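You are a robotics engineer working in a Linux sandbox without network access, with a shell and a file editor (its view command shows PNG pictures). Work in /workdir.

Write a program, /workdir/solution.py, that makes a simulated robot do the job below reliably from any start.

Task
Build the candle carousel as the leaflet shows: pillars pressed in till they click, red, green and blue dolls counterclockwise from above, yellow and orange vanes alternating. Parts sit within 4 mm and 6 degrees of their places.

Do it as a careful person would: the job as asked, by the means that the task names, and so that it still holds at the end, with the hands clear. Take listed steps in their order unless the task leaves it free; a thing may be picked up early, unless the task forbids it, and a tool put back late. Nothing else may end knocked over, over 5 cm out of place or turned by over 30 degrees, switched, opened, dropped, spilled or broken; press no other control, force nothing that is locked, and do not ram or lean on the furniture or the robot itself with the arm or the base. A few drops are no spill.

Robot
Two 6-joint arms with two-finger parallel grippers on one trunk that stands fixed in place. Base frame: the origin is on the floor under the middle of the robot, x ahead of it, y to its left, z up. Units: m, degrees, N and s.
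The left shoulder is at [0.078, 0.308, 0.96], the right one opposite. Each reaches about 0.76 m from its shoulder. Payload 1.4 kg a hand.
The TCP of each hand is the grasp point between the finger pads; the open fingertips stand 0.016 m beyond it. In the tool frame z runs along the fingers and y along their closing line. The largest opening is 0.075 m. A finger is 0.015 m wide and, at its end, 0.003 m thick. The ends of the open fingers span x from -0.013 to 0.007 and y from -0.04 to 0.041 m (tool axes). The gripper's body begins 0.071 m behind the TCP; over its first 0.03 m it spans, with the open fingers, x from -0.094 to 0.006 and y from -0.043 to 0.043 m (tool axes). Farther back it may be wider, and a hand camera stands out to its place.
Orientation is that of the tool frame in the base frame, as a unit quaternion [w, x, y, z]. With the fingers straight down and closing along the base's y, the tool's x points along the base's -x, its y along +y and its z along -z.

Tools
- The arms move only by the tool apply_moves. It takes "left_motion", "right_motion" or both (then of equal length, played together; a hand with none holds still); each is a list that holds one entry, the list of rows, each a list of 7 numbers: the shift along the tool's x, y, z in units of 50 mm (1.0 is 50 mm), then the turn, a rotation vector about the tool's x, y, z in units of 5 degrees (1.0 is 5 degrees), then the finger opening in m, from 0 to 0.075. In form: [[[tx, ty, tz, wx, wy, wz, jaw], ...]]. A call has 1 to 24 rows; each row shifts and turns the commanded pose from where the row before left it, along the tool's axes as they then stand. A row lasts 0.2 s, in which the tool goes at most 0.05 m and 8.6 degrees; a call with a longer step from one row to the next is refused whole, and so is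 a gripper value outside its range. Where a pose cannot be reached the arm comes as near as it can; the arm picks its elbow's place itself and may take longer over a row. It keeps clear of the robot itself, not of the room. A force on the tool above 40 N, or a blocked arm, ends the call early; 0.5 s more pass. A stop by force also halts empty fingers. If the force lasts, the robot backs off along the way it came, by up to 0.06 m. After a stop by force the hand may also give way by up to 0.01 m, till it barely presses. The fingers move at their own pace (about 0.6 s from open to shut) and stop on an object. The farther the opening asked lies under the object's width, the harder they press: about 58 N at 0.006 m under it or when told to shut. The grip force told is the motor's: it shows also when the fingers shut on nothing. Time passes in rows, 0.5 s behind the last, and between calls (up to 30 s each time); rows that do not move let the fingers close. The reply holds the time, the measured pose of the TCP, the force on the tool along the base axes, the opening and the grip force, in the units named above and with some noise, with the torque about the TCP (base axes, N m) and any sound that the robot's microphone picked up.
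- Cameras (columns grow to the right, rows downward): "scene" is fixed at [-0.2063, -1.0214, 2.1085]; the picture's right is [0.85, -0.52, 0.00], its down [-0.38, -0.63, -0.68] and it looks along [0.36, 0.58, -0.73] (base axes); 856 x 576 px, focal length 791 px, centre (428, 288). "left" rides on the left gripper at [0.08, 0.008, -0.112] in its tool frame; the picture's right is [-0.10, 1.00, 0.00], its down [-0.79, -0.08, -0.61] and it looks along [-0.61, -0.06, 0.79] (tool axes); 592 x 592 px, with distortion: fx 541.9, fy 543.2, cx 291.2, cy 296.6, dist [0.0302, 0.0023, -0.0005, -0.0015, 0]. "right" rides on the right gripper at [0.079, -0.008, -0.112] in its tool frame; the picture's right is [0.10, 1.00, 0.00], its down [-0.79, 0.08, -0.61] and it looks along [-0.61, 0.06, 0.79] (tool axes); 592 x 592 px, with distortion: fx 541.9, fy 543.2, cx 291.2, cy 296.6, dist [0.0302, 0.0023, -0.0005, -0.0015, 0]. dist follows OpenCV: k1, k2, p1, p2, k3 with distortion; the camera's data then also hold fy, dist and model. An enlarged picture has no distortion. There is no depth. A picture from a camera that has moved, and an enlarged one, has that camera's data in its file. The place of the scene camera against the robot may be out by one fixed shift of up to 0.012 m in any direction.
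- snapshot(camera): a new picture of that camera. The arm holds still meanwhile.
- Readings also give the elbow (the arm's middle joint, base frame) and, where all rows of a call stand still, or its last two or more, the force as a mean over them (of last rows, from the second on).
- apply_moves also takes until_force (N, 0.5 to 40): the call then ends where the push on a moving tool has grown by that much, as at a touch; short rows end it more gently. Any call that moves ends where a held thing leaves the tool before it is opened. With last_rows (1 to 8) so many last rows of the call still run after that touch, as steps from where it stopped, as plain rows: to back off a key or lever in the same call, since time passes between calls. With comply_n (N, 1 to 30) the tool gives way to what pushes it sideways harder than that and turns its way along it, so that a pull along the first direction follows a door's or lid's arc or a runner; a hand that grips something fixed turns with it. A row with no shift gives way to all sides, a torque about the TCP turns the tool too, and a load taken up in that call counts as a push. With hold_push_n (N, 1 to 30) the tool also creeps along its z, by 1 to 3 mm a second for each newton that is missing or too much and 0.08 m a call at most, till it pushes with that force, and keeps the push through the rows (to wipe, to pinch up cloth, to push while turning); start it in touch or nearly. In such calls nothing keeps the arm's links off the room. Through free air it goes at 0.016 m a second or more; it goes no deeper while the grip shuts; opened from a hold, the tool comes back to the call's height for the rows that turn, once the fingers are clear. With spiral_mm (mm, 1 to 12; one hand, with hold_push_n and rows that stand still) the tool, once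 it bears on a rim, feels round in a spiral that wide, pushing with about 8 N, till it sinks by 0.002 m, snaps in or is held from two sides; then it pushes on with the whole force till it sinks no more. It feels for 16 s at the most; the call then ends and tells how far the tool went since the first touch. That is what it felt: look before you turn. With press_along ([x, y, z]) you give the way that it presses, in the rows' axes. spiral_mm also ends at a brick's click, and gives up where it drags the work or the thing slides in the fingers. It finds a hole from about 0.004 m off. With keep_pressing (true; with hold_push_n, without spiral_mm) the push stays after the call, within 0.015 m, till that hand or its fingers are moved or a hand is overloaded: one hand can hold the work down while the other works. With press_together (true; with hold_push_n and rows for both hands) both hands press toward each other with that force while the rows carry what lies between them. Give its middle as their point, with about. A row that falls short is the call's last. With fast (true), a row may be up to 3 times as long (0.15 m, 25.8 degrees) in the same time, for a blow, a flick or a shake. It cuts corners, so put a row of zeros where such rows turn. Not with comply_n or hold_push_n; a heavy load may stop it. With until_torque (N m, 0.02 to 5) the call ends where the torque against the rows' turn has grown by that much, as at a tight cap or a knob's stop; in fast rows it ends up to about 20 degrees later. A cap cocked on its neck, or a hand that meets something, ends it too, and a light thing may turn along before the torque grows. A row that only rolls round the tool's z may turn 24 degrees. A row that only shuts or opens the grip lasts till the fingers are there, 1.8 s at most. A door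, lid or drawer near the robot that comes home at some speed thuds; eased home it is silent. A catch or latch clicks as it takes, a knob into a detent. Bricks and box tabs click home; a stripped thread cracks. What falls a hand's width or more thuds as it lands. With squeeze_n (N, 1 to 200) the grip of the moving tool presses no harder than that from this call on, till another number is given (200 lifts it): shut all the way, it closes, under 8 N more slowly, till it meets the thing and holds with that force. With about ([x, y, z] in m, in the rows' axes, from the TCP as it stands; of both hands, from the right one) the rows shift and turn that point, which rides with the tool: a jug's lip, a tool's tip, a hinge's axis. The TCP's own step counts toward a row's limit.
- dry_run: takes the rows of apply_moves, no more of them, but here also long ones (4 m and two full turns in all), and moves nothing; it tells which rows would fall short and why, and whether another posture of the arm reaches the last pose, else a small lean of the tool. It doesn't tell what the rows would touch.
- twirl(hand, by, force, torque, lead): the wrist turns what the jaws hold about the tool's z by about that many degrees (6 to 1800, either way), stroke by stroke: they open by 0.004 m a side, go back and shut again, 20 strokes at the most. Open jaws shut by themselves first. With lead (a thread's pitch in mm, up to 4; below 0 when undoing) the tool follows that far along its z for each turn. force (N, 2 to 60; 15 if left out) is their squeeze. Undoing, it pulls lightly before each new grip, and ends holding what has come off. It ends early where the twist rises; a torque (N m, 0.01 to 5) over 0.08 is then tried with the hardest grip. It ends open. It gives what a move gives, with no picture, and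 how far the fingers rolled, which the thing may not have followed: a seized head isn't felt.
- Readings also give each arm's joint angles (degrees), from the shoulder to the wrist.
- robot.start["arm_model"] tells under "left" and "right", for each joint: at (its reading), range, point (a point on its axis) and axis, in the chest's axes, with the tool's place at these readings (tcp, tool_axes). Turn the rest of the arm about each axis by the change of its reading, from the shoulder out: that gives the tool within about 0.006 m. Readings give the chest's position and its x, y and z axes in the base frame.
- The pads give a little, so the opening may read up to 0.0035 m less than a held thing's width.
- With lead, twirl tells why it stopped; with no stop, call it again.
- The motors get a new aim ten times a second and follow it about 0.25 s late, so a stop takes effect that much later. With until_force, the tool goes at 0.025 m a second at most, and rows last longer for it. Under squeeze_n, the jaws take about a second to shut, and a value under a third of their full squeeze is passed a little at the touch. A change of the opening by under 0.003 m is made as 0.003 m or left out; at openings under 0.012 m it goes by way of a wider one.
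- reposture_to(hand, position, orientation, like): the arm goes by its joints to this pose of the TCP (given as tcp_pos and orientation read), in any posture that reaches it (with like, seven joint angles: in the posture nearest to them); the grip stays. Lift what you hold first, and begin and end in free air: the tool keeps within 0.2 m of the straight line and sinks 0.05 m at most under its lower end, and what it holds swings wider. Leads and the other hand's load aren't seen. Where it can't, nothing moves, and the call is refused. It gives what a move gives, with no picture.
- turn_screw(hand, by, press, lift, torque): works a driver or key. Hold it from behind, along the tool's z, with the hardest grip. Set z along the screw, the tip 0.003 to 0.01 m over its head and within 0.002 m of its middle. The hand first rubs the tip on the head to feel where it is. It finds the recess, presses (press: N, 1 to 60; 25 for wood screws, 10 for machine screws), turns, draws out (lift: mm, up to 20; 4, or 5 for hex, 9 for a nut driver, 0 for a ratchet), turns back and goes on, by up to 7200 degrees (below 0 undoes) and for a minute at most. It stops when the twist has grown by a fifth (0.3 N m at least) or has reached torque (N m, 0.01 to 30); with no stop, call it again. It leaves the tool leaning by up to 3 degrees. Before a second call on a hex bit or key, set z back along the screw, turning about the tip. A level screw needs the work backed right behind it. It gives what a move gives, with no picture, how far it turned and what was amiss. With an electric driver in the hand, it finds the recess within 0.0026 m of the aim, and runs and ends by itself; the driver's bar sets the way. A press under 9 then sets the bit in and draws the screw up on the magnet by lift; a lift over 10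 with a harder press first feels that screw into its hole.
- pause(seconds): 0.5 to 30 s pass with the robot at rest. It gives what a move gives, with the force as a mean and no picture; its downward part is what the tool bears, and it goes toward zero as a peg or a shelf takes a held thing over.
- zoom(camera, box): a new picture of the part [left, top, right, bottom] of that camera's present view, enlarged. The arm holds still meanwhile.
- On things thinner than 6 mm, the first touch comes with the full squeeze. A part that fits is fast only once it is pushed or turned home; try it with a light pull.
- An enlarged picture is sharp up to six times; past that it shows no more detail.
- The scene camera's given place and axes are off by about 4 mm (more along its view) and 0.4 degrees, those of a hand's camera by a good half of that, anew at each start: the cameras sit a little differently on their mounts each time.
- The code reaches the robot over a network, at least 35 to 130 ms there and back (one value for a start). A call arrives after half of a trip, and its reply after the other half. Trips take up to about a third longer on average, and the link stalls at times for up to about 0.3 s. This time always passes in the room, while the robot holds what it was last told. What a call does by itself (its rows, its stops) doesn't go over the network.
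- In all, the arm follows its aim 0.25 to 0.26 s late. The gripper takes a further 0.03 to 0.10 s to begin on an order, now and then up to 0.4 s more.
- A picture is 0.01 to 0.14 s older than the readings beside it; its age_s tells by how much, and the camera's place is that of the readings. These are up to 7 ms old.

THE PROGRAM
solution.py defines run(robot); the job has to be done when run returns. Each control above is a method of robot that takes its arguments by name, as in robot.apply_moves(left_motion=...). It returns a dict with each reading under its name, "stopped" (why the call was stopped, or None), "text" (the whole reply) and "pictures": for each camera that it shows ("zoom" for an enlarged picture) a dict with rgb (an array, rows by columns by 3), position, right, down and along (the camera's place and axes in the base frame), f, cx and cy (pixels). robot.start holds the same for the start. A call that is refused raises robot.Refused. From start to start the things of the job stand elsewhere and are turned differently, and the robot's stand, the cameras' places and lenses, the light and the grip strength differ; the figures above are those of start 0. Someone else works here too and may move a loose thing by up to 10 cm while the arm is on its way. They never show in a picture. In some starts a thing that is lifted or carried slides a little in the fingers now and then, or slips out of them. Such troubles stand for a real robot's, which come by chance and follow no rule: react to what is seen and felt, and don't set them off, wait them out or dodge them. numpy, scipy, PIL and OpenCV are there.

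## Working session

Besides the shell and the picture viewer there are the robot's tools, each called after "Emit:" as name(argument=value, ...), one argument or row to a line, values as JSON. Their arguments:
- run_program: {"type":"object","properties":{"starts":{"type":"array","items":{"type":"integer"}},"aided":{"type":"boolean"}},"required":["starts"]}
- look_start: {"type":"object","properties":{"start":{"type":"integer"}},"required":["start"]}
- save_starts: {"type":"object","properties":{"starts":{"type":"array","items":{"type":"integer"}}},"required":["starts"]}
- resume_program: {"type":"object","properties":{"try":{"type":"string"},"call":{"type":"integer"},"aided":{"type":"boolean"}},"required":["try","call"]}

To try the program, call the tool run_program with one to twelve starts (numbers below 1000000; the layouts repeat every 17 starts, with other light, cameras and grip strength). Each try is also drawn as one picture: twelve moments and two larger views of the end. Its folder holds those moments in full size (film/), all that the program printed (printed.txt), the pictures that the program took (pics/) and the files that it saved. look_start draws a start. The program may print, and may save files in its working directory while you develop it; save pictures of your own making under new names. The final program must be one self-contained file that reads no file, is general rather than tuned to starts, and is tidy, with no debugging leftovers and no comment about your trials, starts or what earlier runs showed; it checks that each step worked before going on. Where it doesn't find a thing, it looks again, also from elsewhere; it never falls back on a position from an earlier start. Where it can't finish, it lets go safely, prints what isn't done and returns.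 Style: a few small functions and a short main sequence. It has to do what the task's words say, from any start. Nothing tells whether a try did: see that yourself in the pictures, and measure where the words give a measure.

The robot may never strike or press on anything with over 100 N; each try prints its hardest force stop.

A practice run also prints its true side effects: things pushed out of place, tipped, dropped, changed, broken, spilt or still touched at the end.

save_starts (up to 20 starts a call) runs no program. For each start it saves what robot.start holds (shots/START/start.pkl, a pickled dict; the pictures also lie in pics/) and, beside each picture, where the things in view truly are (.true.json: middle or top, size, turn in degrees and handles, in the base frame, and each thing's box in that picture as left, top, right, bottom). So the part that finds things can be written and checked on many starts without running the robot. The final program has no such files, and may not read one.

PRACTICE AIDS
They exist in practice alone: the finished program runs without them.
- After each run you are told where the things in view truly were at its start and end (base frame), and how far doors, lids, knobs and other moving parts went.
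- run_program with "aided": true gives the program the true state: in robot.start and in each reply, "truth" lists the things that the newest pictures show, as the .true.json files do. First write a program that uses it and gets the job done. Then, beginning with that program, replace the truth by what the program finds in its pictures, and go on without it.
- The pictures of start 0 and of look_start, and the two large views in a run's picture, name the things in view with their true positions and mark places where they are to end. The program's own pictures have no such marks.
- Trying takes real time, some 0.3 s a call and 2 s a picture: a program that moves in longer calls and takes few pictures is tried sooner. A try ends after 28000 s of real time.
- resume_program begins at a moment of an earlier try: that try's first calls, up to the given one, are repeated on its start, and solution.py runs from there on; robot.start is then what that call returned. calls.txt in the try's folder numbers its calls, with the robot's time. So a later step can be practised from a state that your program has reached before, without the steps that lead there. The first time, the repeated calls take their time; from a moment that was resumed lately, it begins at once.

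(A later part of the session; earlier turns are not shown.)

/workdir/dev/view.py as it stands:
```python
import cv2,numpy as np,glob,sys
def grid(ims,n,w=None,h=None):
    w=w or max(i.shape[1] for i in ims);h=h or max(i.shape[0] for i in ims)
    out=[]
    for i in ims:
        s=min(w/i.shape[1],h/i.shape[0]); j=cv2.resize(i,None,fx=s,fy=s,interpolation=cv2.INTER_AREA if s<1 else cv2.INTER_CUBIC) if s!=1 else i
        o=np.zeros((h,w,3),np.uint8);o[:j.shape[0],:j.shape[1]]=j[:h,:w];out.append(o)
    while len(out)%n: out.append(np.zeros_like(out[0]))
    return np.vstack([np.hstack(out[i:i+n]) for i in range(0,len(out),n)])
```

```bash
cd /workdir; cat src/h_main.py src/f_plan.py
```

```text
# ---------------------------------------------------------------- the leaflet's steps

def bearing(seat):
    """In which direction a seat lies from its owner's middle."""
    return np.arctan2(*(seat.frame[:3, 3] - seat.owner.place)[1::-1])


def renumber(thing, period, yaw):
    """Counts the like seats of a round thing from the one that lies nearest to this direction (degrees)."""
    off = yaw_of(thing.frame) - yaw * DEG
    thing.correct(np.r_[np.zeros(5), wrap(off, period * DEG) - off])


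def begin(kit):
    for arm in kit.arms:
        arm.glide(lookout(arm, *arm.place[:2]), step=0.03)
    survey(kit)
    for rank, index in enumerate(kit.tints.argsort()):
        kit.vanes[index].name = "orange vane" if rank < 3 else "yellow vane"
    log('NOTE tints', kit.tints.round())


def place_base(kit):
    """Sets the base where the hands reach all its pockets: near the front edge, one pillar behind the other."""
    renumber(kit.base, 180, 0)
    frames = [shifted(pose(WORK_SPOT), [0, y * MM, 0]) for y in range(-20, 41, 5)]
    steer(kit, kit.base, GRIPS["base"], roomiest(kit, kit.base, frames, pose(WORK_SPOT)))


def fit_turntable(kit):
    install(kit, [kit.turntable], Seat(kit.base, spot(0, 0, BASE_TOP + 0.3), slack=0.7, play=spread(0.7, 0.2, 0.3, 2)))


def fit_doll(kit):
    """Red, green and blue have their seats counterclockwise; the turntable is turned to bring each within reach."""
    doll = handiest(kit, [doll for doll in kit.dolls if not doll.built_in])
    angle = 120 * kit.dolls.index(doll)
    if kit.turntable.family() == [kit.turntable]:
        renumber(kit.turntable, 120, 145 - angle)
    seat = Seat(kit.turntable, spot(0, 0, 0, angle) @ spot(DOLL_SPAN, 0, DISC_TOP - 5))
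    beyond = wrap(bearing(seat) - 150 * DEG)
    if abs(beyond) > 70 * DEG:
        steer(kit, kit.turntable, GRIPS["turntable"], kit.turntable.frame @ pose(turn=UP * (np.sign(beyond) * 45 * DEG - beyond)))
    install(kit, [doll], seat)


def fit_pillar(kit, side):
    install(kit, kit.pillars, Seat(kit.base, spot(side * PILLAR_SPAN, 0, BASE_TOP), slack=0.7, clicks=True))


def fit_light(kit, angle):
    install(kit, kit.lights, Seat(kit.base, spot(0, 0, 0, angle) @ spot(LIGHT_SPAN, 0, BASE_TOP - 5), slack=0.35))


def fit_far_light(kit):
    """Only the left hand reaches the far left pocket, so the right one passes it a tea light by way of the near one."""
    if not kit.left.held and not any(light.parent is kit.base for light in kit.lights):
        fit_light(kit, 135)
    for light in kit.lights:
        light.built_in = False
    fit_light(kit, 45)


def fit_bridge(kit):
    """Where no hand can take the bridge across its middle, the fingers first rake it nearer and askew."""
    bridge, seat = kit.bridge, Seat(kit.base, spot(0, 0, BASE_TOP + PILLAR_TOP - 0.6), 180, 0.4, guide=kit.turntable, free=15.4)
    for _ in range(4):
        if bridge.parent or bridge.place[0] < 0.52 or choose_grasp(kit, [bridge], seat):
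            break
        renumber(bridge, 180, -90)
        nearer = min(bridge.place[0] / MM - 40, 580)
        frames = [spot(nearer - x, y, TABLE / MM, yaw) for x in (0, 20) for y in range(250, 311, 20) for yaw in (-68, -112)]
        stroke(kit, bridge, BRIDGE_HOOK, roomiest(kit, bridge, frames, bridge.frame))
    install(kit, [bridge], seat)


def fit_hub(kit):
    install(kit, [kit.hub], Seat(kit.turntable, spot(0, 0, SHAFT_TOP), play=spread(0.7, 0.4, 0.8, 1.5)))
    for thing in [kit.turntable] + kit.dolls:
        thing.found = False  # from now on they turn along unseen
    renumber(kit.hub, 60, 45)


def fit_vane(kit, number):
    """Puts a vane into the slot that faces the right hand's way, and by it turns the next slot there."""
    seat = Seat(kit.hub, spot(0, 0, 0, 60 * number) @ spot(SLOT_SPAN, 0, HUB_TOP), 360, 0.25)
    handles = [vane.local @ GRIPS["vane"].sites[0] for vane in kit.vanes if vane.built_in]
    if not handles:
        renumber(kit.hub, 60, 45)
    elif abs(wrap(bearing(seat) - 45 * DEG)) > 35 * DEG:
        steer(kit, kit.hub, Grip(7.5, 12.9, 6, 0, 25, handles), kit.hub.frame @ pose(turn=UP * wrap(55 * DEG - bearing(seat))))
    arm, vane = fetch(kit, [vane for vane in kit.vanes if vane.name.startswith(("yellow", "orange")[number % 2])], seat)
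    put_in(arm, vane, seat)
    if number < 5:
        drag(arm, kit.hub, way_of(kit.hub, kit.hub.frame @ pose(turn=-UP * bearing(seat)))[1:])
    leave(arm, vane, seat)
    vane.rest = seat.local @ pose([0.3 * MM, 0, 0.6 * MM], [0, 2.3 * DEG, 0])  # the blade's weight tips it within its play


STEPS = [("finding the parts", begin), ("the base", place_base), ("the turntable", fit_turntable),
         ("doll 1", fit_doll), ("doll 2", fit_doll), ("doll 3", fit_doll),
         ("the near pillar", fit_pillar, -1), ("the far pillar", fit_pillar, 1), ("tea light 1", fit_far_light),
         ("tea light 2", fit_light, 315), ("tea light 3", fit_light, 135), ("tea light 4", fit_light, 225),
         ("the bridge", fit_bridge), ("the hub", fit_hub), *(("vane %d" % (k + 1), fit_vane, k) for k in range(6))]


# ---------------------------------------------------------------- when things go wrong

def withdraw(arm):
    """Takes a hand straight out of a tight place, and then out of the way."""
    if arm.held and arm.gap < grip_of(arm.held).width - 6 * MM:
        arm.held.lose()
        arm.held = None
    if not arm.held and arm.jaw == 0:
        arm.set_jaw(arm.gap + 0.006)
    if clearance(arm, arm.true[None], obstacles(arm), hand_shapes(arm))[0] < 4 * MM:
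        out = shifted(arm.frame, UP * (grip_of(arm.held).depth + 0.005)) if arm.held else arm.frame @ BACK
        if arm.posture(out)[1]:
            arm.glide(out, force=0)
    park(arm)


def give_up_part(arm, margin=6 * MM):
    """Sets what a hand holds back where it was taken."""
    if arm.held:
        travel(arm, shifted(arm.source[0], UP * (grip_of(arm.held).depth + HOVER)))
        put_back(arm, margin)


def recover(kit, afresh):
    """After a step has failed: frees the hands, and looks for whatever is no longer where it was."""
    for arm in kit.arms:
        arm.bias.loosen(SLACK)
        withdraw(arm)
        if afresh and arm.held:
            give_up_part(arm)
            park(arm)
    if kit.missing():
        survey(kit)
    pocket_free = not all(light.parent for light in kit.lights)
    if kit.turntable.built_in and pocket_free and np.linalg.norm(kit.base.place - WORK_SPOT) > 0.055:
        place_base(kit)


def persist(kit, step, *details, tries=8):
    """Does a step, and after a failure does it again. Gives the last trouble, or None once it has worked."""
    for attempt in range(tries):
        try:
            if attempt:
                recover(kit, afresh=attempt % 3 == 0)
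            return step(kit, *details)
        except (Failed, kit.left.robot.Refused, ValueError) as trouble:
            log('TROUBLE', type(trouble).__name__, trouble)
            last = str(trouble)
    return last


def clear_hands(kit):
    """Sets down what a hand still holds, and takes both hands away from the work."""
    for arm in kit.arms:
        for margin in (6 * MM, 6 * MM, 0.03):
            give_up_part(arm, margin)
        withdraw(arm)


def run(robot):
    kit = Kit(robot)
    for done, (_, *step) in enumerate(STEPS):
        trouble = persist(kit, *step)
        if trouble:
            print("Stopped: %s. Not done: %s." % (trouble, ", ".join(name for name, *_ in STEPS[done:])))
            break
    else:
        print("The carousel is built.")
    trouble = persist(kit, clear_hands, tries=3)
    if trouble:
        print("The hands are not clear: %s." % trouble)


# ---------------------------------------------------------------- choosing grasps

ROUND = [spot(0, 0, 0, yaw) for yaw in range(0, 360, 12)]
TILTS = np.arange(8, 53, 4) * DEG
BACK = spot(0, 0, -45)
HOVER = 0.017
CLEAR, BRUSHING = 1.5 * MM, -1.5 * MM  # the room that the hand is to have, and the least that will do


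class Grip:
    """How a kind of part is held: the fingertips' height over its origin, its width there, how much wider the jaws
    open, how deep it goes into its seat (all in mm), the squeeze (N), and the places and headings for the hand."""

    def __init__(self, tips, width, play, depth, squeeze, sites=ROUND):
        self.tips, self.width, self.opening, self.depth = tips * MM, width * MM, (width + play) * MM, depth * MM
        self.squeeze, self.sites = squeeze, sites
        upright = [tool_pose(UP * (tips + 6.1 * np.sin(tilt) + 6 * np.cos(tilt)) * MM, 0, tilt) @ spot(0, 0, -10) for tilt in TILTS]
        self.holds = np.array(sites)[:, None] @ np.array(upright)  # the tool's poses in the part's frame, by site and tilt


POCKET_WALLS = [spot(0, 0, 0, yaw) @ spot(0, side * 113.8, 0) for yaw in range(45, 360, 90) for side in (-1, 1)]
GRIPS = {"base": Grip(15.2, 8.2, 16, 0, 200, POCKET_WALLS), "turntable": Grip(108, 9.2, 24, 14, 40),
         "doll": Grip(9, 26, 18, 5, 20), "pillar": Grip(78, 17, 20, 13, 200), "tea light": Grip(7, 38, 14, 5, 30),
         "bridge": Grip(3, 26, 22, 43, 40, [spot(0, 0, 0), spot(0, 0, 0, 180)]),
         "hub": Grip(21, 17.7, 22, 15.4, 30), "vane": Grip(7.5, 12.9, 6, 15, 25, [spot(3, 0, 0)])}
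BRIDGE_HOOK = Grip(4, 0, 60, 0, 0, [spot(0, side * 31, 0, side * 90) for side in (-1, 1)])


def grip_of(part):
    return next(grip for name, grip in GRIPS.items() if part.name.endswith(name))


def ease(arm, part, frame, grip, holds, least=CLEAR):
    """How good each hold is for taking or leaving a part that stands at this frame: the room round the hand in mm,
    less a toll on awkward postures. Below 0 it is of no use."""
    tools = frame @ holds
    flat = tools.reshape(-1, 4, 4)
    postures, reached = arm.posture(np.array([flat, shifted(flat, UP * (grip.depth + HOVER)), flat @ BACK]))
    points = obstacles(arm, [part] + arm.other.parts)
    points = points[points[:, 2] > frame[2, 3] + grip.tips - 0.5 * MM]
    shapes = [shape for shape in hand_shapes(arm, grip.opening) if shape[0] is not part.shape]
    room = np.where(reached.all(0), 0.012, -1.0)
    for station in postures:
        left = room > least
        room[left] = np.minimum(room[left], clearance(arm, station[left], points, shapes, 0.012, 0))
    _, _, elbow, _, side, roll = np.degrees(postures[1]).T
    toll = ((side - 90) / 50) ** 2 + (roll / 80) ** 2 + (np.maximum(62 - elbow, 0) / 12) ** 2 + (lean_of(flat) / DEG / 60 - 3) ** 2
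    return np.where(room > least, (room - least + MM) / MM / (1 + toll / 3), -1).reshape(tools.shape[:-2])


def appeal(arm, part, holds):
    """From 0 to 1: a hold counts less where the hand's camera cannot see the part, or where one like it was tried."""
    tools, points = part.frame @ holds, obstacles(arm, [part])
    eyes, tips = (tools @ arm.mount)[..., None, :3, 3], tools[..., None, :3, 3]
    sight = eyes + np.linspace(0, 0.85, 20)[:, None] * (tips - eyes)
    room = cKDTree(points[points[:, 2] > tips[..., 2].min()]).query(sight, distance_upper_bound=0.02)[0].min(-1)
    unlike = [np.linalg.norm((tools - tool)[..., :3, :3], axis=(-2, -1)) for tool in part.tried]
    return np.clip((room - 0.003) / 0.01, 0.2, 1) * np.prod([1 - 0.6 * np.exp(-4 * far ** 2) for far in unlike], axis=0)


def best_of(scores):
    """The index of the best score; None if all are of no use."""
    return np.unravel_index(scores.argmax(), scores.shape) if scores.max() > 0 else None


def choose_grasp(kit, parts, seat, least=CLEAR):
    """The arm, part and hold that serve best both for taking one of these parts and for leaving it in the seat."""
    grip, scores = grip_of(parts[0]), []
    for arm in kit.arms:
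        leaving = ease(arm, parts[0], seat.frame, grip, seat.turns[:, None] @ grip.holds[0], least).max(0)
        taking = np.array([ease(arm, part, part.frame, grip, grip.holds, least) for part in parts])
        both = np.minimum(taking, leaving) + 0.2 * np.maximum(taking, leaving) * ((taking > 0) & (leaving > 0))
        scores.append(both * [appeal(arm, part, grip.holds) for part in parts])
    choice = best_of(np.array(scores))
    log('  plan', choice, np.max(scores))
    return choice and (kit.arms[choice[0]], parts[choice[1]], grip.holds[choice[2:]])


def handiest(kit, parts):
    """Of these parts, the one that is off the table already, or else the one that is easiest to take at a slant."""
    grip = grip_of(parts[0])
    holds = grip.holds[:, TILTS > 42 * DEG]
    return max(parts, key=lambda part: (part.parent is not None, max(
        (ease(arm, part, part.frame, grip, holds) * appeal(arm, part, holds)).max() for arm in kit.arms)))


def way_of(thing, goal):
    """A thing's frames as it goes to the goal: over the table or, in a seat, round its axis."""
    shift, turn = (goal[:3, 3] - thing.place) * [1, 1, 0] * (thing.parent is None), wrap(yaw_of(goal) - yaw_of(thing.frame))
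    count = int(2 + abs(turn) / (15 * DEG) + np.linalg.norm(shift) / 0.03)
    return [shifted(thing.frame, shift * share) @ pose(turn=UP * turn * share) for share in np.linspace(0, 1, count)]


def choose_stroke(kit, thing, grip, way):
    """The free arm and the hold that bring a thing far along a way, and that much of the way. A hold that travels far
    itself is best: it leads the thing, and need not twist it."""
    start, local, sites = thing.frame, thing.local, np.array(grip.sites)
    scores, best = np.array([np.full(grip.holds.shape[:2], -1 if arm.held else np.inf) for arm in kit.arms]), (0, None)
    for done, frame in enumerate(way):
        thing.local = local @ inv(start) @ frame
        for arm, score in zip(kit.arms, scores):
            if score.max() > 0:
                score[score > 0] = np.minimum(score[score > 0], ease(arm, thing, frame, grip, grip.holds[score > 0]))
        travelled = np.linalg.norm(((frame - start) @ sites)[:, :3, 3], axis=1) + done * 0.005
        worth = np.sign(scores) * np.sqrt(np.abs(scores)) * travelled[:, None]
        if worth.max() > best[0]:
            side, *choice = best_of(worth)
            best = worth.max(), (kit.arms[side], grip.holds[tuple(choice)], way[1:done + 1])
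            log('  stroke', done, len(way) - 1, side, choice, scores[(side, *choice)])
    thing.local = local
    if not best[1]:
        raise Failed("the %s cannot be moved on" % thing.name)
    return best[1]


def roomiest(kit, thing, frames, wanted):
    """Of these frames for a thing on the table, the one with the most room round it; else the nearest to the wanted."""
    others = cKDTree(obstacles(kit.left, thing.family() + kit.right.parts))
    return max(frames, key=lambda frame: min(others.query(carry(frame, thing.shape.points))[0].min(), 0.022)
               - 0.2 * np.linalg.norm(frame[:3, 3] - wanted[:3, 3]) - 0.02 * abs(yaw_of(inv(wanted) @ frame)))
```

```bash
cd /workdir; cat src/d_arm.py
```

```text
# ---------------------------------------------------------------- the arms

JOINTS = [0, 1, 3, 4, 5, 6]
SLACK = np.array([0.2, 0.3, 0.3, 0.3, 0.25, 0.25]) * DEG
FRICTION = np.array([0.3, 1.4, 1.2, 1.15, 1.0, 0.8]) * DEG
SWING = np.array([0.7, 1.1, 1.5, 1.8, 1.6, 1.4]) * DEG
SHOULDER = np.eye(6)[1]
STIFFNESS = np.array([80, 80, 80, 20, 10, 10])
ELBOW_LEAST = 30 * DEG
OPEN = 0.075
GUARD = box(range(-160, 71, 23), range(-110, 111, 22), range(-260, 81, 34)) * MM  # the room that a hand wants to itself


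class Failed(Exception):
    """A step did not work."""


def tool_pose(point, heading, tilt):
    """The tool at a point, its fingers leaning from straight down toward the heading."""
    return pose(point, UP * heading) @ pose(turn=[0, np.pi - tilt, 0])


def shifted(frame, shift):
    return pose(shift) @ frame


class Chain:
    """Kinematics of one arm, for many postures at once."""

    def __init__(self, start, side):
        model, chest = start["arm_model"][side], np.array(start["chest position"])
        self.at, self.limits = np.radians(model["at"])[JOINTS], np.radians(model["range"])[JOINTS].T
        self.limits[0, 2] = ELBOW_LEAST
        self.points, self.axes = np.array(model["point"])[JOINTS] + chest, unit(np.array(model["axis"])[JOINTS])
        self.tool = pose(model["tcp"] + chest, rotvec(np.array(model["tool_axes"]).T))
        self.screws = np.zeros((6, 4, 4))
        self.screws[:, :3, :3] = np.cross(np.eye(3), self.axes[:, None])
        self.screws[:, :3, 3] = np.cross(self.points, self.axes)

    def forward(self, q):
        """The tool's pose and its Jacobian."""
        angles = (q - self.at)[..., None, None]
        links = np.eye(4) + np.sin(angles) * self.screws + (1 - np.cos(angles)) * (self.screws @ self.screws)
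        for k in range(1, 6):
            links[..., k, :, :] = links[..., k - 1, :, :] @ links[..., k, :, :]
        frame = links[..., 5, :, :] @ self.tool
        axes = (links[..., :3, :3] @ self.axes[..., None])[..., 0]
        points = (links[..., :3, :3] @ self.points[..., None])[..., 0] + links[..., :3, 3]
        return frame, np.concatenate([np.cross(axes, frame[..., None, :3, 3] - points), axes], -1).swapaxes(-1, -2)

    def within(self, q):
        """The nearest posture that leaves each joint some room."""
        return np.clip(q, self.limits[0] + 4 * DEG, self.limits[1] - 4 * DEG)

    def inverse(self, frames, near=None):
        """Joint angles for these poses, and whether each is reached."""
        q = np.broadcast_to(np.radians([0, 40, 80, 30, 90, 0]) if near is None else near, frames.shape[:-2] + (6,))
        for _ in range(30):
            now, jacobian = self.forward(q)
            error = np.concatenate([frames[..., :3, 3] - now[..., :3, 3],
                                    rotvec(frames[..., :3, :3] @ now[..., :3, :3].swapaxes(-1, -2))], -1)
            if np.abs(error).max() < 1e-6:
                break
            turned_over = jacobian.swapaxes(-1, -2)
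            step = np.linalg.solve(turned_over @ jacobian + 1e-5 * np.eye(6), turned_over @ error[..., None])[..., 0]
            q = np.clip(q + step / np.maximum(1, np.abs(step).max(-1, keepdims=True) / 0.4), *self.limits)
        return q, np.abs(error).max(-1) < 1e-4


class Friction:
    """How far each motor's aim has to run ahead of its joint: a sag that wanders and a drag, learnt from the moves."""
    WANDER, SCATTER = np.array([0.02, 0.06, 0.13, 0.1, 0.04, 0.02]) * DEG, np.array([0.08, 0.15, 0.25, 0.25, 0.12, 0.12]) * DEG

    def __init__(self):
        self.lag, self.doubt = np.c_[np.zeros(6), FRICTION], np.zeros((6, 2, 2))
        self.forget(20, 0.2)

    def forget(self, moves, share=0.0):
        self.doubt = self.doubt + np.c_[moves * self.WANDER ** 2, (share * FRICTION) ** 2][..., None] * np.eye(2)

    def lead(self, ways=0.0):
        return self.lag[:, 0] + self.lag[:, 1] * ways

    def learn(self, ways, leads):
        terms = np.c_[np.abs(ways), ways]
        shared = (self.doubt @ terms[..., None])[..., 0]
        gain = shared / ((shared * terms).sum(1) + self.SCATTER ** 2)[:, None]
        self.lag = self.lag + gain * (leads - self.lead(ways)).clip(-1.5 * DEG, 1.5 * DEG)[:, None]
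        self.lag[:, 1] = self.lag[:, 1].clip(0.6 * FRICTION, 1.4 * FRICTION)
        self.doubt = self.doubt - gain[..., None] * shared[:, None]


class Offsets(Node):
    """Six joint errors."""

    def correct(self, step):
        self.local = self.local + step


class Arm(Offsets):
    """The true tool frame of one arm: the joint readings plus a lasting bias and a passing slack."""

    def __init__(self, world, robot, side):
        super().__init__(world, None, np.zeros(6), SLACK)
        self.bias = Offsets(world, None, np.zeros(6), np.full(6, 2.5 * DEG))
        self.robot, self.side, self.chain = robot, side, Chain(robot.start, side)
        self.q, self.jaw, self.clicked = self.chain.at, OPEN, False
        self.held = self.source = None  # the part in the hand; the tool's pose as it was taken, and how it lay
        self.friction, self.sign = Friction(), 1 if side == "left" else -1
        self.fingers = [Thing(world, "finger", finger_shape(side), self) for side in (-1, 1)]
        self.read(robot.start)
        self.aim, self.commanded = self.q, self.chain.forward(self.q)[0]
        world.narrow(self.twists(self.place)[:3], 4 * MM)  # the fingertips lie near their reading, however they are turned
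        picture = self.lens = robot.start["pictures"][side]
        self.mount = inv(self.commanded) @ self.camera_pose(picture)
        self.camera = Node(world, self, self.mount, spread(2, 2.5, 0.2, 0.2))
        grey = picture["rgb"][-80:].mean((0, 1))  # the gripper's body fills the picture's lower edge
        self.camera.gains = np.float32(grey.min() / grey / 255)
        self.parts = self.fingers + [Thing(world, "palm", PALM, self),
                                     Thing(world, "camera", camera_shape(self.mount), self.camera, inv(self.mount))]
        for part in self.parts:
            part.found = True

    @property
    def true(self):
        return self.q + self.bias.local + self.local

    @property
    def frame(self):
        return self.chain.forward(self.true)[0]

    def twists(self, about):
        frame, jacobian = self.chain.forward(self.true)
        jacobian[:3] += np.cross(jacobian[3:].T, about - frame[:3, 3]).T
        out = np.zeros((6, len(self.world.cov)))
        out[:, self.terms] = out[:, self.bias.terms] = jacobian
        return out

    @staticmethod
    def camera_pose(picture):
        return pose(picture["position"], rotvec(np.c_[picture["right"], picture["down"], picture["along"]]))

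    def shake(self, keep):
        """Forgets all but these shares of what is known about the slack."""
        self.local = self.local * keep
        self.world.cov[self.terms] *= keep[:, None]
        self.world.cov[:, self.terms] *= keep
        self.loosen(SLACK * np.sqrt(1 - keep ** 2))

    def moved_to(self, q):
        """Takes new joint readings; the slack is the less known the farther the joints went."""
        travel, self.q = np.abs(q - self.q), q
        self.shake(np.exp(-travel / (4 * DEG) - travel.max() / (30 * DEG)))
        self.bias.loosen(np.full(6, 0.04 * DEG * np.sqrt(travel.max())))
        self.friction.forget(1 + travel.max() / (5 * DEG), 0.1 * np.sqrt(travel.max()))

    def read(self, reply):
        q = np.radians(reply[self.side + "_joint angles"])[JOINTS]
        frame, jacobian = self.chain.forward(q)
        miss = reply[self.side + "_tcp_pos"] - frame[:3, 3]
        self.moved_to(q + jacobian[:3].T @ np.linalg.solve(jacobian[:3] @ jacobian[:3].T + 0.01 * np.eye(3), miss))
        self.reply, self.gap = reply, reply[self.side + "_finger_gap"]
        self.clicked = self.clicked or any(sound in reply.get("text", "") for sound in ("click", "snap"))
        for finger, side in zip(self.fingers, (-1, 1)):
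            finger.local = pose([0, side * self.gap / 2, 0])

    def view(self, point=None):
        """A new picture; with a point, an enlarged one of what lies within 8 cm of it."""
        if point is None:
            return View(self.robot.snapshot(camera=self.side)["pictures"][self.side], self.camera)
        x, y, depth = carry(inv(self.camera.frame), point)
        scale, size = self.lens["f"] / depth, len(self.lens["rgb"])
        half = int(np.clip(0.08 * scale, 50, size / 2))
        x, y = np.clip([self.lens["cx"] + scale * x, self.lens["cy"] + scale * y], half, size - half).astype(int).tolist()
        return View(self.robot.zoom(camera=self.side, box=[x - half, y - half, x + half, y + half])["pictures"]["zoom"], self.camera)

    def send(self, aims, jaw=None, **options):
        """Gives the motors these joint aims, one a row, and then a new opening. Tells whether all ran without a stop."""
        rows, last, before = [], self.commanded, self.aim
        for aim in np.clip(aims, self.chain.limits[0] + 0.5 * DEG, self.chain.limits[1] - 0.5 * DEG):
            whole = inv(last) @ self.chain.forward(aim)[0]
            count = int(1 + max(np.linalg.norm(whole[:3, 3]) / 0.044, np.linalg.norm(rotvec(whole[:3, :3])) / (7.5 * DEG)))
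            for q in np.linspace(before, aim, count + 1)[1:]:
                frame = self.chain.forward(q)[0]
                step, last = inv(last) @ frame, frame
                rows.append((q, frame, [*(step[:3, 3] / 0.05).tolist(), *(rotvec(step[:3, :3]) / (5 * DEG)).tolist(), self.jaw]))
            before = aim
        if jaw is not None:
            self.jaw = float(jaw)
            rows.append((before, last, [0] * 6 + [self.jaw]))
        for k in range(0, len(rows), 24):
            reply = self.robot.apply_moves(**{self.side + "_motion": [[row for _, _, row in rows[k:k + 24]]]}, **options)
            self.aim, self.commanded, _ = rows[k:k + 24][-1]
            self.read(reply)
            if reply["stopped"] or "out of reach" in reply["text"]:
                self.start_afresh(not reply["stopped"])
                return False
        return True

    def start_afresh(self, tell=True):
        """Makes the measured pose the commanded one. After a stop the robot has done so itself."""
        self.aim, self.commanded = self.q, self.chain.forward(self.q)[0]
        if tell:
            position, orientation, like = (list(self.reply[self.side + key]) for key in ("_tcp_pos", "_orientation", "_joint angles"))
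            self.read(self.robot.reposture_to(hand=self.side, position=position, orientation=orientation, like=like))

    def bear(self, force, q):
        """The extra aim with which the joints press straight down with this force."""
        return -force * self.chain.forward(q)[1][..., 2, :] / STIFFNESS

    def follow(self, postures, force=None):
        """Goes through these true postures, one a row, pressing down with a force. With none, it learns the friction."""
        start, lead = self.q, self.friction.lead
        qs = np.r_[[start], np.array(postures) - (self.true - start)]
        ways = np.array(list(accumulate(np.diff(qs, axis=0), lambda way, step: np.where(np.abs(step) > 0.02 * DEG, np.sign(step), way),
                                        initial=np.zeros(6))))[1:]
        rows = np.minimum(np.arange(len(ways) + (3 if force else 2)), len(ways) - 1)
        rising = np.minimum(np.arange(1, len(rows) + 1) / 3, 1)[:, None]
        aims = (qs[1:] + lead(ways))[rows] + rising * self.bear(force or 0, qs[1:][rows])
        if not self.send([start + lead(0.7 * ways[0]), *aims]):
            return False
        ways = ways[-1]
        slid = (((qs[-1] - qs[-5:]) * ways).max(0) > 0.4 * DEG) | ((qs[-1] - self.q) * ways > 0.1 * DEG)
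        log('      J', ((self.q - qs[-1]) / DEG * 100).round().astype(int), (ways * slid).astype(int), force, side=self.side, data=(self.q, self.aim, ways * slid, force, qs))
        if force is None and np.abs(self.q - qs[-1]).max() > 5 * DEG:
            self.start_afresh()
            return False
        if force is None:
            self.friction.learn(ways * slid, self.aim - self.q)
        return True

    def posture(self, frames):
        """True joint angles for true tool poses, and whether each can be reached with some room to spare."""
        q, reached = self.chain.inverse(frames)
        read = q - self.bias.local
        return q, reached & (self.chain.within(read) == read).all(-1)

    def glide(self, *frames, step=0.005, force=None):
        """Goes straight through tool poses that lie close together."""
        postures, place = [self.true], self.place
        for frame in frames:
            goal, reached = self.chain.inverse(frame, postures[-1])
            if not reached:
                raise Failed("a pose is out of reach")
            length = max(np.linalg.norm(frame[:3, 3] - place), np.abs(goal - postures[-1]).max() * 0.1, 1e-6)
            postures += list(np.linspace(postures[-1], goal, int(np.ceil(length / step)) + 1)[1:])
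            place = frame[:3, 3]
        return self.follow(postures[1:], force)

    def nudge(self, turns):
        """Turns joints by less than they would slip from rest: they swing back and come anew, always from one side."""
        back = np.minimum(turns - SWING, 0) * (turns != 0)
        self.follow([self.true + back + (turns - back) * share for share in (0, 0, 0.35, 0.7, 1)])

    def set_jaw(self, opening, **options):
        """Eases off any push, and then moves the fingers."""
        self.send([self.q + self.friction.lead()] * 3, opening, **options)


# ---------------------------------------------------------------- keeping clear

def obstacles(arm, but=()):
    """Points on all other things, each where it was last known to be."""
    return np.vstack([carry(thing.frame, thing.shape.skin) for thing in arm.world.things
                      if not thing.hangs_on(arm) and thing not in but])


def hand_shapes(arm, opening=None):
    """The shapes that ride on the tool, each with its pose there."""
    shapes = [(thing.shape, inv(arm.frame) @ thing.frame) for thing in arm.world.things
              if thing.hangs_on(arm) and thing not in arm.fingers]
    return shapes + [(finger.shape, finger.local if opening is None else pose([0, side * opening / 2, 0]))
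                     for finger, side in zip(arm.fingers, (-1, 1))]


def clearance(arm, postures, points, shapes, far=0.05, floor=TABLE):
    """For each posture, the least distance of the hand, its load and the wrist from these points and the table."""
    out = np.full(len(postures), far)
    for group, qs in ((shapes, postures), ([(WRIST, np.eye(4))], postures * [1, 1, 1, 1, 1, 0])):
        hulls = [(carry(local, corners), planes @ inv(local)) for shape, local in group for corners, planes in shape.hulls]
        every = np.vstack([corners for corners, _ in hulls])
        bounds = [(corners.min(0), corners.max(0)) for corners, _ in hulls]
        for k, frame in enumerate(arm.chain.forward(qs)[0]):
            placed = carry(frame, every)
            out[k] = min(out[k], placed[:, 2].min() - floor)
            near = carry(inv(frame), inside(points, placed.min(0) - out[k], placed.max(0) + out[k]))
            for (low, high), (_, planes) in zip(bounds, hulls):
                close = inside(near, low - max(out[k], 0), high + max(out[k], 0))
                if len(close):
                    out[k] = min(out[k], np.maximum(depth_outside(planes, close), np.maximum(low - close, close - high).max(1)).min())
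    return out


def inside(points, low, high):
    for axis in (2, 1, 0):
        points = points[(points[:, axis] > low[axis]) & (points[:, axis] < high[axis])]
    return points


def leg(arm, start, end, points, shapes, least):
    """The rows of a straight move of the joints, the shorter the less room there is; None if it is blocked."""
    ends = arm.chain.forward(np.array([start, end]))[0][:, :3, 3]
    length = max(np.linalg.norm(ends[1] - ends[0]), 0.25 * np.abs(end - start).max(), 1e-4)
    done, rows = 0.0, []
    while done < 1:
        posture = start + done * (end - start)
        room = clearance(arm, posture[None], points, shapes)[0]
        if room < least(posture):
            return None
        done = min(1.0, done + np.clip(0.7 * room, 0.004, 0.035) / length)
        rows.append(start + done * (end - start))
    return rows


def route(arm, start, goal, points, shapes):
    """Rows from one posture to another that keep clear of the points: out, across and in. None if there are none."""
    ends, random = arm.chain.forward(np.array([start, goal]))[0], np.random.default_rng()
    room = np.minimum(clearance(arm, np.array([start, goal]), points, shapes), 0.008) - 1.5 * MM

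    def least(posture):
        away = np.linalg.norm(ends[:, :3, 3] - arm.chain.forward(posture)[0][:3, 3], axis=1)
        return min(0.015, (room + 0.12 * np.maximum(away - 0.06, 0)).min())

    def branches(ways, attempt):
        """More ways out: first up from the end; then on from where the known ones lead, by the shoulder or at random."""
        stems = ways[-16:] if attempt == 1 else [ways[k] for k in random.integers(len(ways), size=16)]
        vias = np.array([stem[-1] for stem in stems])
        frames = arm.chain.forward(vias)[0]
        if attempt == 0:
            back = unit(frames[0, :3, 0] * [1, 1, 0])
            frames[:, :3, 3] += [(UP + out * back) * up * random.uniform(0.9, 1.1)
                                 for up in (0.04, 0.09, 0.15, 0.22) for out in (-0.3, 0, 0.4, 0.8)]
        else:
            frames[:, :3, 3] += random.normal(0.03 * UP, 0.04, (len(stems), 3))
            frames = frames @ [pose(turn=random.normal(0, 10 * DEG, 3)) for _ in stems]
        vias = vias - SHOULDER * 14 * DEG if attempt == 1 else arm.chain.inverse(frames)[0]
        vias = arm.chain.within(vias - arm.bias.local) + arm.bias.local
        legs = [leg(arm, stem[-1], via, points, shapes, least) for stem, via in zip(stems, vias)]
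        return [stem + rows for stem, rows in zip(stems, legs) if rows]

    outs, ins, tried, best = [[start]], [[goal]], set(), None
    for attempt in range(12):
        outs, ins = outs + branches(outs, attempt), ins + branches(ins, attempt)
        pairs = sorted((len(first + last) + np.abs(first[-1] - last[-1]).max() * 0.25 / 0.035, a, b)
                       for a, first in enumerate(outs) for b, last in enumerate(ins) if (a, b) not in tried)
        for length, a, b in pairs[:170]:
            tried.add((a, b))
            middle = not (best and length >= 0.85 * len(best)) and leg(arm, outs[a][-1], ins[b][-1], points, shapes, least)
            if middle:
                rows = outs[a][1:] + middle + ins[b][-2::-1]
                best = min(best or rows, rows, key=len)
        if best:
            return best


def travel(arm, frame, jaw=None):
    """Takes the tool to a pose along a free way; the fingers take a new opening once they are there."""
    goal, reached = arm.chain.inverse(frame)
    points, shapes, guard = obstacles(arm), hand_shapes(arm, None if arm.held else arm.jaw), carry(arm.other.frame, GUARD)
    if clearance(arm, np.array([arm.true, goal]), guard, shapes, floor=0).min() > 0.015:
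        points = np.vstack([points, guard])
    rows = reached and route(arm, arm.true, goal, points, shapes)
    if not rows:
        raise Failed("no free way for the %s arm" % arm.side)
    if not arm.follow(rows[:-1] + [(rows[-1] + ([arm.true] + rows)[-2]) / 2, rows[-1]]):
        raise Failed("the %s arm was stopped on its way" % arm.side)
    if jaw not in (None, arm.jaw):
        arm.set_jaw(jaw)
```

```bash
cd /workdir; cat dev/harness.py; cat dev/brief.py; for r in runs/027_start*; do echo "== $r"; grep -a -E "TROUBLE|NOTE|FAILED" $r/log.txt | cut -c1-170; done
```

```text
"""dev only: logging, checkpoints"""
import sys,os,pickle,glob,time,json,traceback,functools
os.environ['OPENBLAS_NUM_THREADS']='1'
import numpy as np,cv2
cv2.setNumThreads(1)
import core
from core import *
np.set_printoptions(precision=1,suppress=True,linewidth=200)
S=type('S',(),dict(calls=0,t=0.,truth={},pics=0,f=None,kit=None,depth=0,rec=[],t0=time.time(),view=None))
def log(*a,side=None,data=None):
    if data is not None:
        with open('data.pkl','ab') as f: pickle.dump((S.calls,a[0].strip(),side,data),f)
    if str(a[0]).strip()=='C': return
    if S.f is None: S.f=open('log.txt','a',buffering=1)
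    print('%4d %6.1f '%(S.calls,S.t)+' '*S.depth+' '.join(str(x) for x in a),file=S.f)
core.log=log
class Stop(BaseException): pass
S.cap=9999
class Proxy:
    def __init__(s,r): s.r,s.start,s.Refused=r,r.start,r.Refused
    def __getattr__(s,n):
        def call(**k):
            flush()
            if S.t>S.cap: raise Stop()
            r=getattr(s.r,n)(**k);S.calls+=1;S.t=r.get('time',S.t);S.last=r
            if r.get('pictures'): S.pics+=1
            if r.get('truth'): S.truth=r['truth']
            if r.get('stopped') or 'out of reach' in r['text']: log('STOPPED',r['stopped'] or 'out of reach')
            snd=[l for l in r.get('text','').split('\n') if 'sound' in l.lower() or 'heard' in l.lower()]
            if snd: log('SOUND',snd)
            with open('rec.pkl','ab') as f: pickle.dump((S.calls,n,k,{a:b for a,b in r.items() if a!='pictures'}),f)
            return r
        return call
def things():
    t=S.truth
    return t['things'] if isinstance(t,dict) and 'things' in t else t
def overlay(v,s=1.5):
    im=cv2.resize((v.rgb[...,::-1]*255).astype(np.uint8),None,fx=s,fy=s,interpolation=cv2.INTER_CUBIC)
    for t in v.world.things:
        if t.found and t.name not in('palm','camera'):
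            X,n,c,w=v.outline(t)
            for a,b in zip(((v.project(X)+.5)*s-.5)[::2],w[::2]): cv2.circle(im,(int(a[0]*8),int(a[1]*8)),6,(255,255,0) if b==1 else (255,0,255),-1,cv2.LINE_AA,3)
    return im
def flush():
    if S.view is not None:
        v,n=S.view;S.view=None
        if v.fits: log('  fits',' '.join(v.fits))
        if S.draw:
            os.makedirs('ov',exist_ok=True);im=overlay(v);cv2.putText(im,str(n),(8,30),0,1,(255,255,255),2);cv2.imwrite('ov/%04d.jpg'%n,im,[1,88])
S.draw=True
_view=Arm.view
def view(s,point=None):
    v=_view(s,point);v.fits=[];S.view=(v,S.calls)
    os.makedirs('st',exist_ok=True);dump(S.kit,'st/%04d.pkl'%S.calls,small=True)
    return v
Arm.view=view
_fit=View.fit
def fit(s,t,least=.5,*a,**k):
    p=t.place.copy();r=_fit(s,t,least,*a,**k)
    if hasattr(s,'fits') and least>.3 : s.fits.append('%s:%s'%(t.name.replace(' ','')[:6],'-' if r is None else '%.2f'%r))
    return r
View.fit=fit
class P(pickle.Pickler):
    def persistent_id(s,o):
        if isinstance(o,Proxy): return 'robot'
        if o is s.kit.left.lens or o is s.kit.right.lens: return 'lens'+('left' if o is s.kit.left.lens else 'right')
        if isinstance(o,Shape): return 'shape'+str([t.shape for t in s.kit.world.things].index(o))
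class U(pickle.Unpickler):
    def persistent_load(s,i): return s.robot if i=='robot' else getattr(s.fresh,i[4:]).lens if i.startswith('lens') else s.fresh.world.things[int(i[5:])].shape
def dump(kit,f,small=False):
    for a in kit.arms: a.reply={k:v for k,v in a.reply.items() if k!='pictures'}
    with open(f,'wb') as h: p=P(h);p.kit=kit;p.dump(kit)
def undump(f,robot=None,fresh=None):
    class R: start=pickle.load(open(glob.glob(os.path.dirname(f)+'/start.pkl')[0] if os.path.exists(os.path.dirname(f)+'/start.pkl') else os.path.dirname(f)+'/../start.pkl','rb'))
    u=U(open(f,'rb'));u.robot=robot;u.fresh=fresh or Kit(R);return u.load()
def key(r): return json.dumps([round(r['time'],1)]+[np.round(r[h+'_tcp_pos'],4).tolist() for h in('left','right')])
def checkpoint(kit,k):
    flush();S.proxy.pause(seconds=.5)
    f=os.path.abspath('ck_%02d.pkl'%k);dump(kit,f)
    with open('/workdir/dev/ck.txt','a') as h: h.write(json.dumps([key(S.last),f,k,S.calls])+'\n')
    log('CHECKPOINT',k,'real %.0f cpu %.0f pics %d'%(time.time()-S.t0,time.process_time(),S.pics))
def trace(name,post=None):
    fn=getattr(core,name)
    @functools.wraps(fn)
    def w(*a,**k):
        log(name,*[x.name if isinstance(x,Thing) else x.side for x in a if isinstance(x,(Thing,Arm))]);S.depth+=1
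        try: r=fn(*a,**k)
        except Failed as e: log('FAILED',e);raise
        finally: S.depth-=1
        if post: log(' ->',post(r,*a,**k))
        return r
    setattr(core,name,w)
def run(robot,steps,stop=99):
    S.proxy=robot=Proxy(robot);first=0
    if robot.start['time']>0:
        r=robot.start;v=lambda k:np.hstack(json.loads(k))
        c=sorted(((np.abs(v(a[0])-v(key(r)))*np.r_[.002,np.ones(6)]).max(),-i,a) for i,a in enumerate(map(json.loads,open('/workdir/dev/ck.txt'))))[0]
        assert c[0]<.003,c
        _,f,first,S.calls=c[2];kit=undump(f,robot);S.t=r['time']
        os.system('cp %s/start.pkl .'%os.path.dirname(f));log('RESUMED',f)
    else:
        pickle.dump(robot.start,open('start.pkl','wb'));kit=Kit(robot)
    S.kit=kit
    try:
        for k,step in list(enumerate(steps(kit)))[first:stop]:
            step();checkpoint(kit,k+1)
        print('ok t=%.0f'%S.t)
    except Failed as e: print('FAILED step',k,e);log('GAVE UP',e)
    except Stop: print('cap at step',k);log('GAVE UP cap')
    except Exception: log(traceback.format_exc());print(traceback.format_exc()[-300:])
    flush();dump(kit,'end.pkl')
"""brief.py run [from call] : one line per step"""
import sys,glob,re
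for d in sorted(glob.glob('/workdir/runs/'+sys.argv[1]+'*')):
    print('==',d.split('/')[-1]);o=[];h=0;t0=None
    for l in open(d+'/log.txt'):
        m=re.match(r'\s*(\d+)\s+([\d.]+)\s+(.*)',l)
        if not m: last=l.rstrip()[:160];last and last[0]!=' ' and print(last);continue
        n,t,x=int(m[1]),float(m[2]),re.sub(r'\s+',' ',m[3]).replace('[ ','[').replace(' ]',']')
        if len(sys.argv)>2 and n<int(sys.argv[2]): continue
        w=x.split(' ')[0]
        if t0 is None: t0=t
        if w=='hover': h+=1
        elif w=='dipped': o.append('h%d'%h);h=0
        elif w=='seen': o.append(x[5:].split(']')[0]+']')
        elif w=='pick': o.append(x[5]+' '+x.split(' ',2)[2])
        elif w in('wriggle','steer'): o.append(w.upper()[:3])
        elif w=='left': o.append('togo '+re.sub(r'(\.\d)\d+',r'\1',x[11:]))
        elif w=='pressed': o.append('p'+x[8:10]+x[11])
        elif w in('sits','SOUND','STOPPED','GAVE','RESUMED','gap','TROUBLE','Traceback','NOTE'): o.append(('@%d '%n if w in('TROUBLE','SOUND','STOPPED') else '')+x[:100])
        elif w=='CHECKPOINT': print(' ck%s@%d %.0fs:'%(x.split()[1],n,t-t0),' '.join(o));o=[];t0=t
    if o: print(' end@%d:'%n,' '.join(o))
== runs/027_start344
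  14   27.3 NOTE tints [ 135. -117. -132. -130.  118.  113.]
 515  840.0   FAILED the bridge is not where it should be
 515  840.0  FAILED the bridge is not where it should be
 515  840.0 TROUBLE Failed the bridge is not where it should be
 822 1245.3  FAILED the bridge did not go in
 822 1245.3 TROUBLE Failed the bridge did not go in
1070 1550.1  FAILED the bridge did not go in
1070 1550.1 TROUBLE Failed the bridge did not go in
1080 1578.2   FAILED the bridge is not where it should be
1080 1578.2  FAILED the bridge is not where it should be
1080 1578.2 TROUBLE Failed the bridge is not where it should be
== runs/027_start345
  26   49.6 NOTE tints [ 124. -123. -125. -111.   93.  120.]
 815 1233.0  FAILED the rack came along with the yellow vane
 815 1233.0 TROUBLE Failed the rack came along with the yellow vane
== runs/027_start346
  14   26.8 NOTE tints [ 137. -109. -129. -131.  112.   99.]
 626 1011.5  FAILED the rack came along with the yellow vane
 626 1011.5 TROUBLE Failed the rack came along with the yellow vane
 790 1243.4  FAILED the rack came along with the yellow vane
 790 1243.4 TROUBLE Failed the rack came along with the yellow vane
== runs/027_start347
  14   29.9 NOTE tints [ 115. -113. -130. -130.  123.  122.]
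== runs/027_start348
  26   56.0  FAILED not found: holder
  26   56.0 TROUBLE Failed not found: holder
  50  103.7   FAILED not found: holder
  50  103.7  FAILED not found: holder
  50  103.7 TROUBLE Failed not found: holder
  74  151.5   FAILED not found: holder
  74  151.5  FAILED not found: holder
  74  151.5 TROUBLE Failed not found: holder
 112  218.6 NOTE tints [ 2787. -2573. -2001. -1976.  1889.  1436.]
 240  436.0    FAILED the left arm was stopped on its way
 240  436.0   FAILED the left arm was stopped on its way
 240  436.0  FAILED the left arm was stopped on its way
 240  436.0 TROUBLE Failed the left arm was stopped on its way
 249  455.5   FAILED the green doll is not where it should be
 249  455.5  FAILED the green doll is not where it should be
 249  455.5 TROUBLE Failed the green doll is not where it should be
 326  590.3    FAILED the left arm was stopped on its way
 326  590.3   FAILED the left arm was stopped on its way
 326  590.3  FAILED the left arm was stopped on its way
 326  590.3 TROUBLE Failed the left arm was stopped on its way
 328  595.4   FAILED the left arm was stopped on its way
 328  595.4  FAILED the left arm was stopped on its way
 328  595.4 TROUBLE Failed the left arm was stopped on its way
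 364  654.6   FAILED the pillar is not where it should be
 364  654.6  FAILED the pillar is not where it should be
 364  654.6 TROUBLE Failed the pillar is not where it should be
 390  702.5   FAILED not found: holder
 390  702.5  FAILED not found: holder
 390  702.5 TROUBLE Failed not found: holder
 415  747.9   FAILED not found: holder
 415  747.9  FAILED not found: holder
 415  747.9 TROUBLE Failed not found: holder
 441  795.5   FAILED not found: holder
 441  795.5  FAILED not found: holder
 441  795.5 TROUBLE Failed not found: holder
 466  839.6   FAILED not found: holder
 466  839.6  FAILED not found: holder
 466  839.6 TROUBLE Failed not found: holder
 492  886.4   FAILED not found: holder
 492  886.4  FAILED not found: holder
 492  886.4 TROUBLE Failed not found: holder
 517  930.5   FAILED not found: holder
 517  930.5  FAILED not found: holder
 517  930.5 TROUBLE Failed not found: holder
 543  977.6   FAILED not found: holder
 543  977.6  FAILED not found: holder
 543  977.6 TROUBLE Failed not found: holder
== runs/027_start350
  14   29.4 NOTE tints [ 154. -109. -132. -133.  121.  117.]
 328  545.4   FAILED the tea light has moved
 328  545.4  FAILED the tea light has moved
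 328  545.4 TROUBLE Failed the tea light has moved
 683 1079.5   FAILED the fingers do not get round the hub
 683 1079.5  FAILED the fingers do not get round the hub
 683 1079.5 TROUBLE Failed the fingers do not get round the hub
== runs/027_start351
  14   32.0 NOTE tints [  96. -104. -128. -126.  102.   56.]
== runs/027_start353
  26   49.9 NOTE tints [ 414. -368. -414. -483.  388.  270.]
```

```bash
cd /workdir/dev; python3 brief.py 027_start348; python3 brief.py 027_start344; cat ov.py
```

```text
== 027_start348
 ck1@113 218s: @26 TROUBLE Failed not found: holder @50 TROUBLE Failed not found: holder @74 TROUBLE Failed not found: holder NOTE tints [2787. -2573. -2001. -1976. 1889. 1436.]
 ck2@145 62s: STE togo [23.9 -70.5 -0.1] 82.7 gap 8.5 togo [2.1 12.3 0.] 10.5 gap 8.5 togo [-6.5 2.6 -0.] 1.3
 ck3@186 61s: l turntable gap 8.8 h5 [0. 0.2 5.3] [0. 0.3 0.1] sits [-0.2 0.2 0.] [0. -0.2 0.]
 ck4@219 48s: l red doll gap 23.1 h4 [1. 0.4 0.5] sits [-0.5 -0.2 -0.4] [-0. 0. 0.]
 ck5@310 160s: STE togo [0. 0. 0.] -101.9 gap 9.2 togo [0. 0. -0.] -0.1 l green doll @240 TROUBLE Failed the left arm was stopped on its way l green doll @249 TROUBLE Failed the green doll is not where it should be l green doll gap 23.5 h8 [0.3 -0.1 0.5] sits [-0.4 0.3 -0.3] [-0.1 0.1 0.]
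 ck6@361 95s: STE togo [0. 0. -0.] -119.0 gap 9.2 togo [0. 0. 0.] 0.5 l blue doll @326 STOPPED stopped in row 24 (left hand): the arm was blocked (hand on something outside); the commande @326 TROUBLE Failed the left arm was stopped on its way @328 TROUBLE Failed the left arm was stopped on its way l blue doll gap 24.1 h4 [0.9 -0.2 0.4] sits [-0.1 -0.5 -0.3] [0. 0.1 -0.]
 end@543: l pillar @364 TROUBLE Failed the pillar is not where it should be @390 TROUBLE Failed not found: holder @415 TROUBLE Failed not found: holder @441 TROUBLE Failed not found: holder @466 TROUBLE Failed not found: holder @492 TROUBLE Failed not found: holder @517 TROUBLE Failed not found: holder @543 TROUBLE Failed not found: holder GAVE UP not found: holder
== 027_start344
 ck1@15 28s: NOTE tints [135. -117. -132. -130. 118. 113.]
 ck2@32 34s: STE togo [10.4 -91.2 -0.] 87.9 gap 8.8 togo [-0.6 -3.3 0.] 2.6
 ck3@72 62s: l turntable gap 9.1 h5 [0.1 0.4 8.8] [0. 0.4 0.] sits [-0.3 -0.4 -0.] [0.2 0. -0.]
 ck4@102 46s: l red doll gap 23.1 h3 [0.9 0.2 0.6] sits [-0.5 -0.3 -0.4] [0. 0.1 -0.]
 ck5@152 85s: STE togo [0. 0. -0.] 32.4 gap 9.4 togo [0. 0. 0.] 0.1 l blue doll gap 23.9 h4 [-0.2 0.9 -0.] sits [-0.2 -0.6 -0.4] [-0. 0.1 0.]
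 ck6@198 89s: STE togo [-0. 0. 0.] 117.9 gap 9.1 togo [0. 0. 0.] -0.4 l green doll gap 24.2 h3 [0.2 0.7 0.5] sits [-0.4 0.2 -0.3] [0.1 0. -0.]
 ck7@237 61s: l pillar gap 16.9 h4 [-0.1 -0.1 3.7] p12F @232 SOUND ['heard: snap'] p20T sits [-0. 0. 0.1] [0.4 -0.2 0.]
 ck8@270 50s: l pillar gap 17.2 h3 [-0.1 0.3 4.1] p12F @265 SOUND ['heard: snap'] p20T sits [-0.1 -0.1 -0.1] [0.3 0.1 -0.]
 ck9@368 155s: r tea light gap 36.4 h8 [0.2 0.8 0.5] sits [0.3 -0.4 0.5] [-0.3 0.3 0.] l tea light gap 36.7 h8 [-0.5 1. 0.6] sits [-0. 0.9 0.3] [0. 0.2 -0.]
 ck10@412 66s: r tea light gap 36.7 h7 [-0.8 -0.8 0.4] sits [-0.3 0.8 0.4] [-0.2 -0. -0.]
 ck11@482 101s: r tea light gap 36.9 h16 [0. 0.5 0.5] sits [0.3 -0.2 0.3] [0.1 -0.2 0.]
 ck12@510 48s: r tea light gap 36.9 h2 [1. 0.1 0.5] sits [-0.6 -0. 0.4] [-0.1 -0.1 -0.]
 ck13@1154 866s: @515 TROUBLE Failed the bridge is not where it should be l bridge gap 25.2 h5 [11.2 -5.6 44.9] h11 [10.7 -5.8 44.6] h11 [9.4 -5.8 45.3] h7 [10.6 -4.9 44.8] h7 [0.9 -1.3 29.] h6 [9. -5.3 44.7] h10 [10.4 -6.7 45.4] h6 [9.4 -5.8 45.1] h3 [9.9 -5.8 44.9] h5 [9.8 -5.6 44.7] h5 [9.9 -6.6 45.6] h4 [9.9 -5.8 44.9] @822 TROUBLE Failed the bridge did not go in h4 [9.7 -6.2 45.6] h8 [10.1 -6.4 45.3] h7 [9.9 -6.3 45.2] h6 [9.2 -6.5 45.1] h2 [9.9 -6. 45.2] h7 [9.6 -4.7 45.3] h5 [10.1 -7. 45.8] h5 [9. -6.3 45.] h8 [9.1 -6.6 45.4] h5 [9.8 -5.8 45.] h5 [9.2 -6.4 45.5] h8 [9.5 -6.1 45.4] @1070 TROUBLE Failed the bridge did not go in l bridge @1080 TROUBLE Failed the bridge is not where it should be l bridge gap 25.2 h6 [1.2 1.4 28.4] h3 [-0.8 0.5 24.4] [-0.2 0.3 0.4] sits [-0.1 0.4 0.4] [-0.3 0.1 0.]
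 ck14@1210 77s: l hub gap 16.9 h9 [-0.7 -0.9 7.3] [-0.4 -1.2 0.2] sits [-0.1 -0.4 -0.3] [-0.2 -0.1 -0.]
 ck15@1294 111s: r yellow vane gap 12.0 h14 [-0.4 0.4 14.4] h2 [-0. -0.1 11.6] [-0.2 0.2 0.8] sits [1.1 -0.4 0.9] [2.3 2.6 0.]
 ck16@1351 82s: r orange vane gap 12.2 h10 [0.7 0.3 3.4] [0.4 0.4 0.5] sits [0.6 -0. 0.6] [-0.1 2.7 0.2]
 ck17@1438 117s: r yellow vane gap 12.2 h13 [-2.1 -0.4 15.6] h6 [0.8 0.3 6.4] [0.3 0.3 0.7] sits [0.6 0.1 0.6] [0.1 2.6 0.2]
 ck18@1498 92s: r orange vane gap 12.2 h3 [-0.6 0.4 14.4] h6 [0.7 0.4 5.] [0.1 0.4 0.8] sits [0.8 -0.2 0.5] [0.1 2.8 0.2]
 ck19@1585 123s: r yellow vane gap 12.2 h18 [0.8 0.3 6.] [0.2 0.2 0.8] sits [0.7 -0.2 0.7] [-0. 2.5 0.2]
 end@1586: r orange vane GAVE UP cap
# ov.py run [calls...] -> /tmp/v/a.png
from view import *
d=glob.glob('../runs/'+sys.argv[1])[0];F=sorted(glob.glob(d+'/ov/*.jpg'))
if len(sys.argv)>2:
    w=set()
    for a in sys.argv[2].split(','):
        a=a.split('-');w|=set(range(int(a[0]),int(a[-1])+1))
    F=[f for f in F if int(f[-8:-4]) in w]
n=int(sys.argv[3]) if len(sys.argv)>3 else 4
s=int(sys.argv[4]) if len(sys.argv)>4 else 1600//n
cv2.imwrite('/tmp/v/a.png',grid([cv2.imread(f) for f in F],n,s,s))
```

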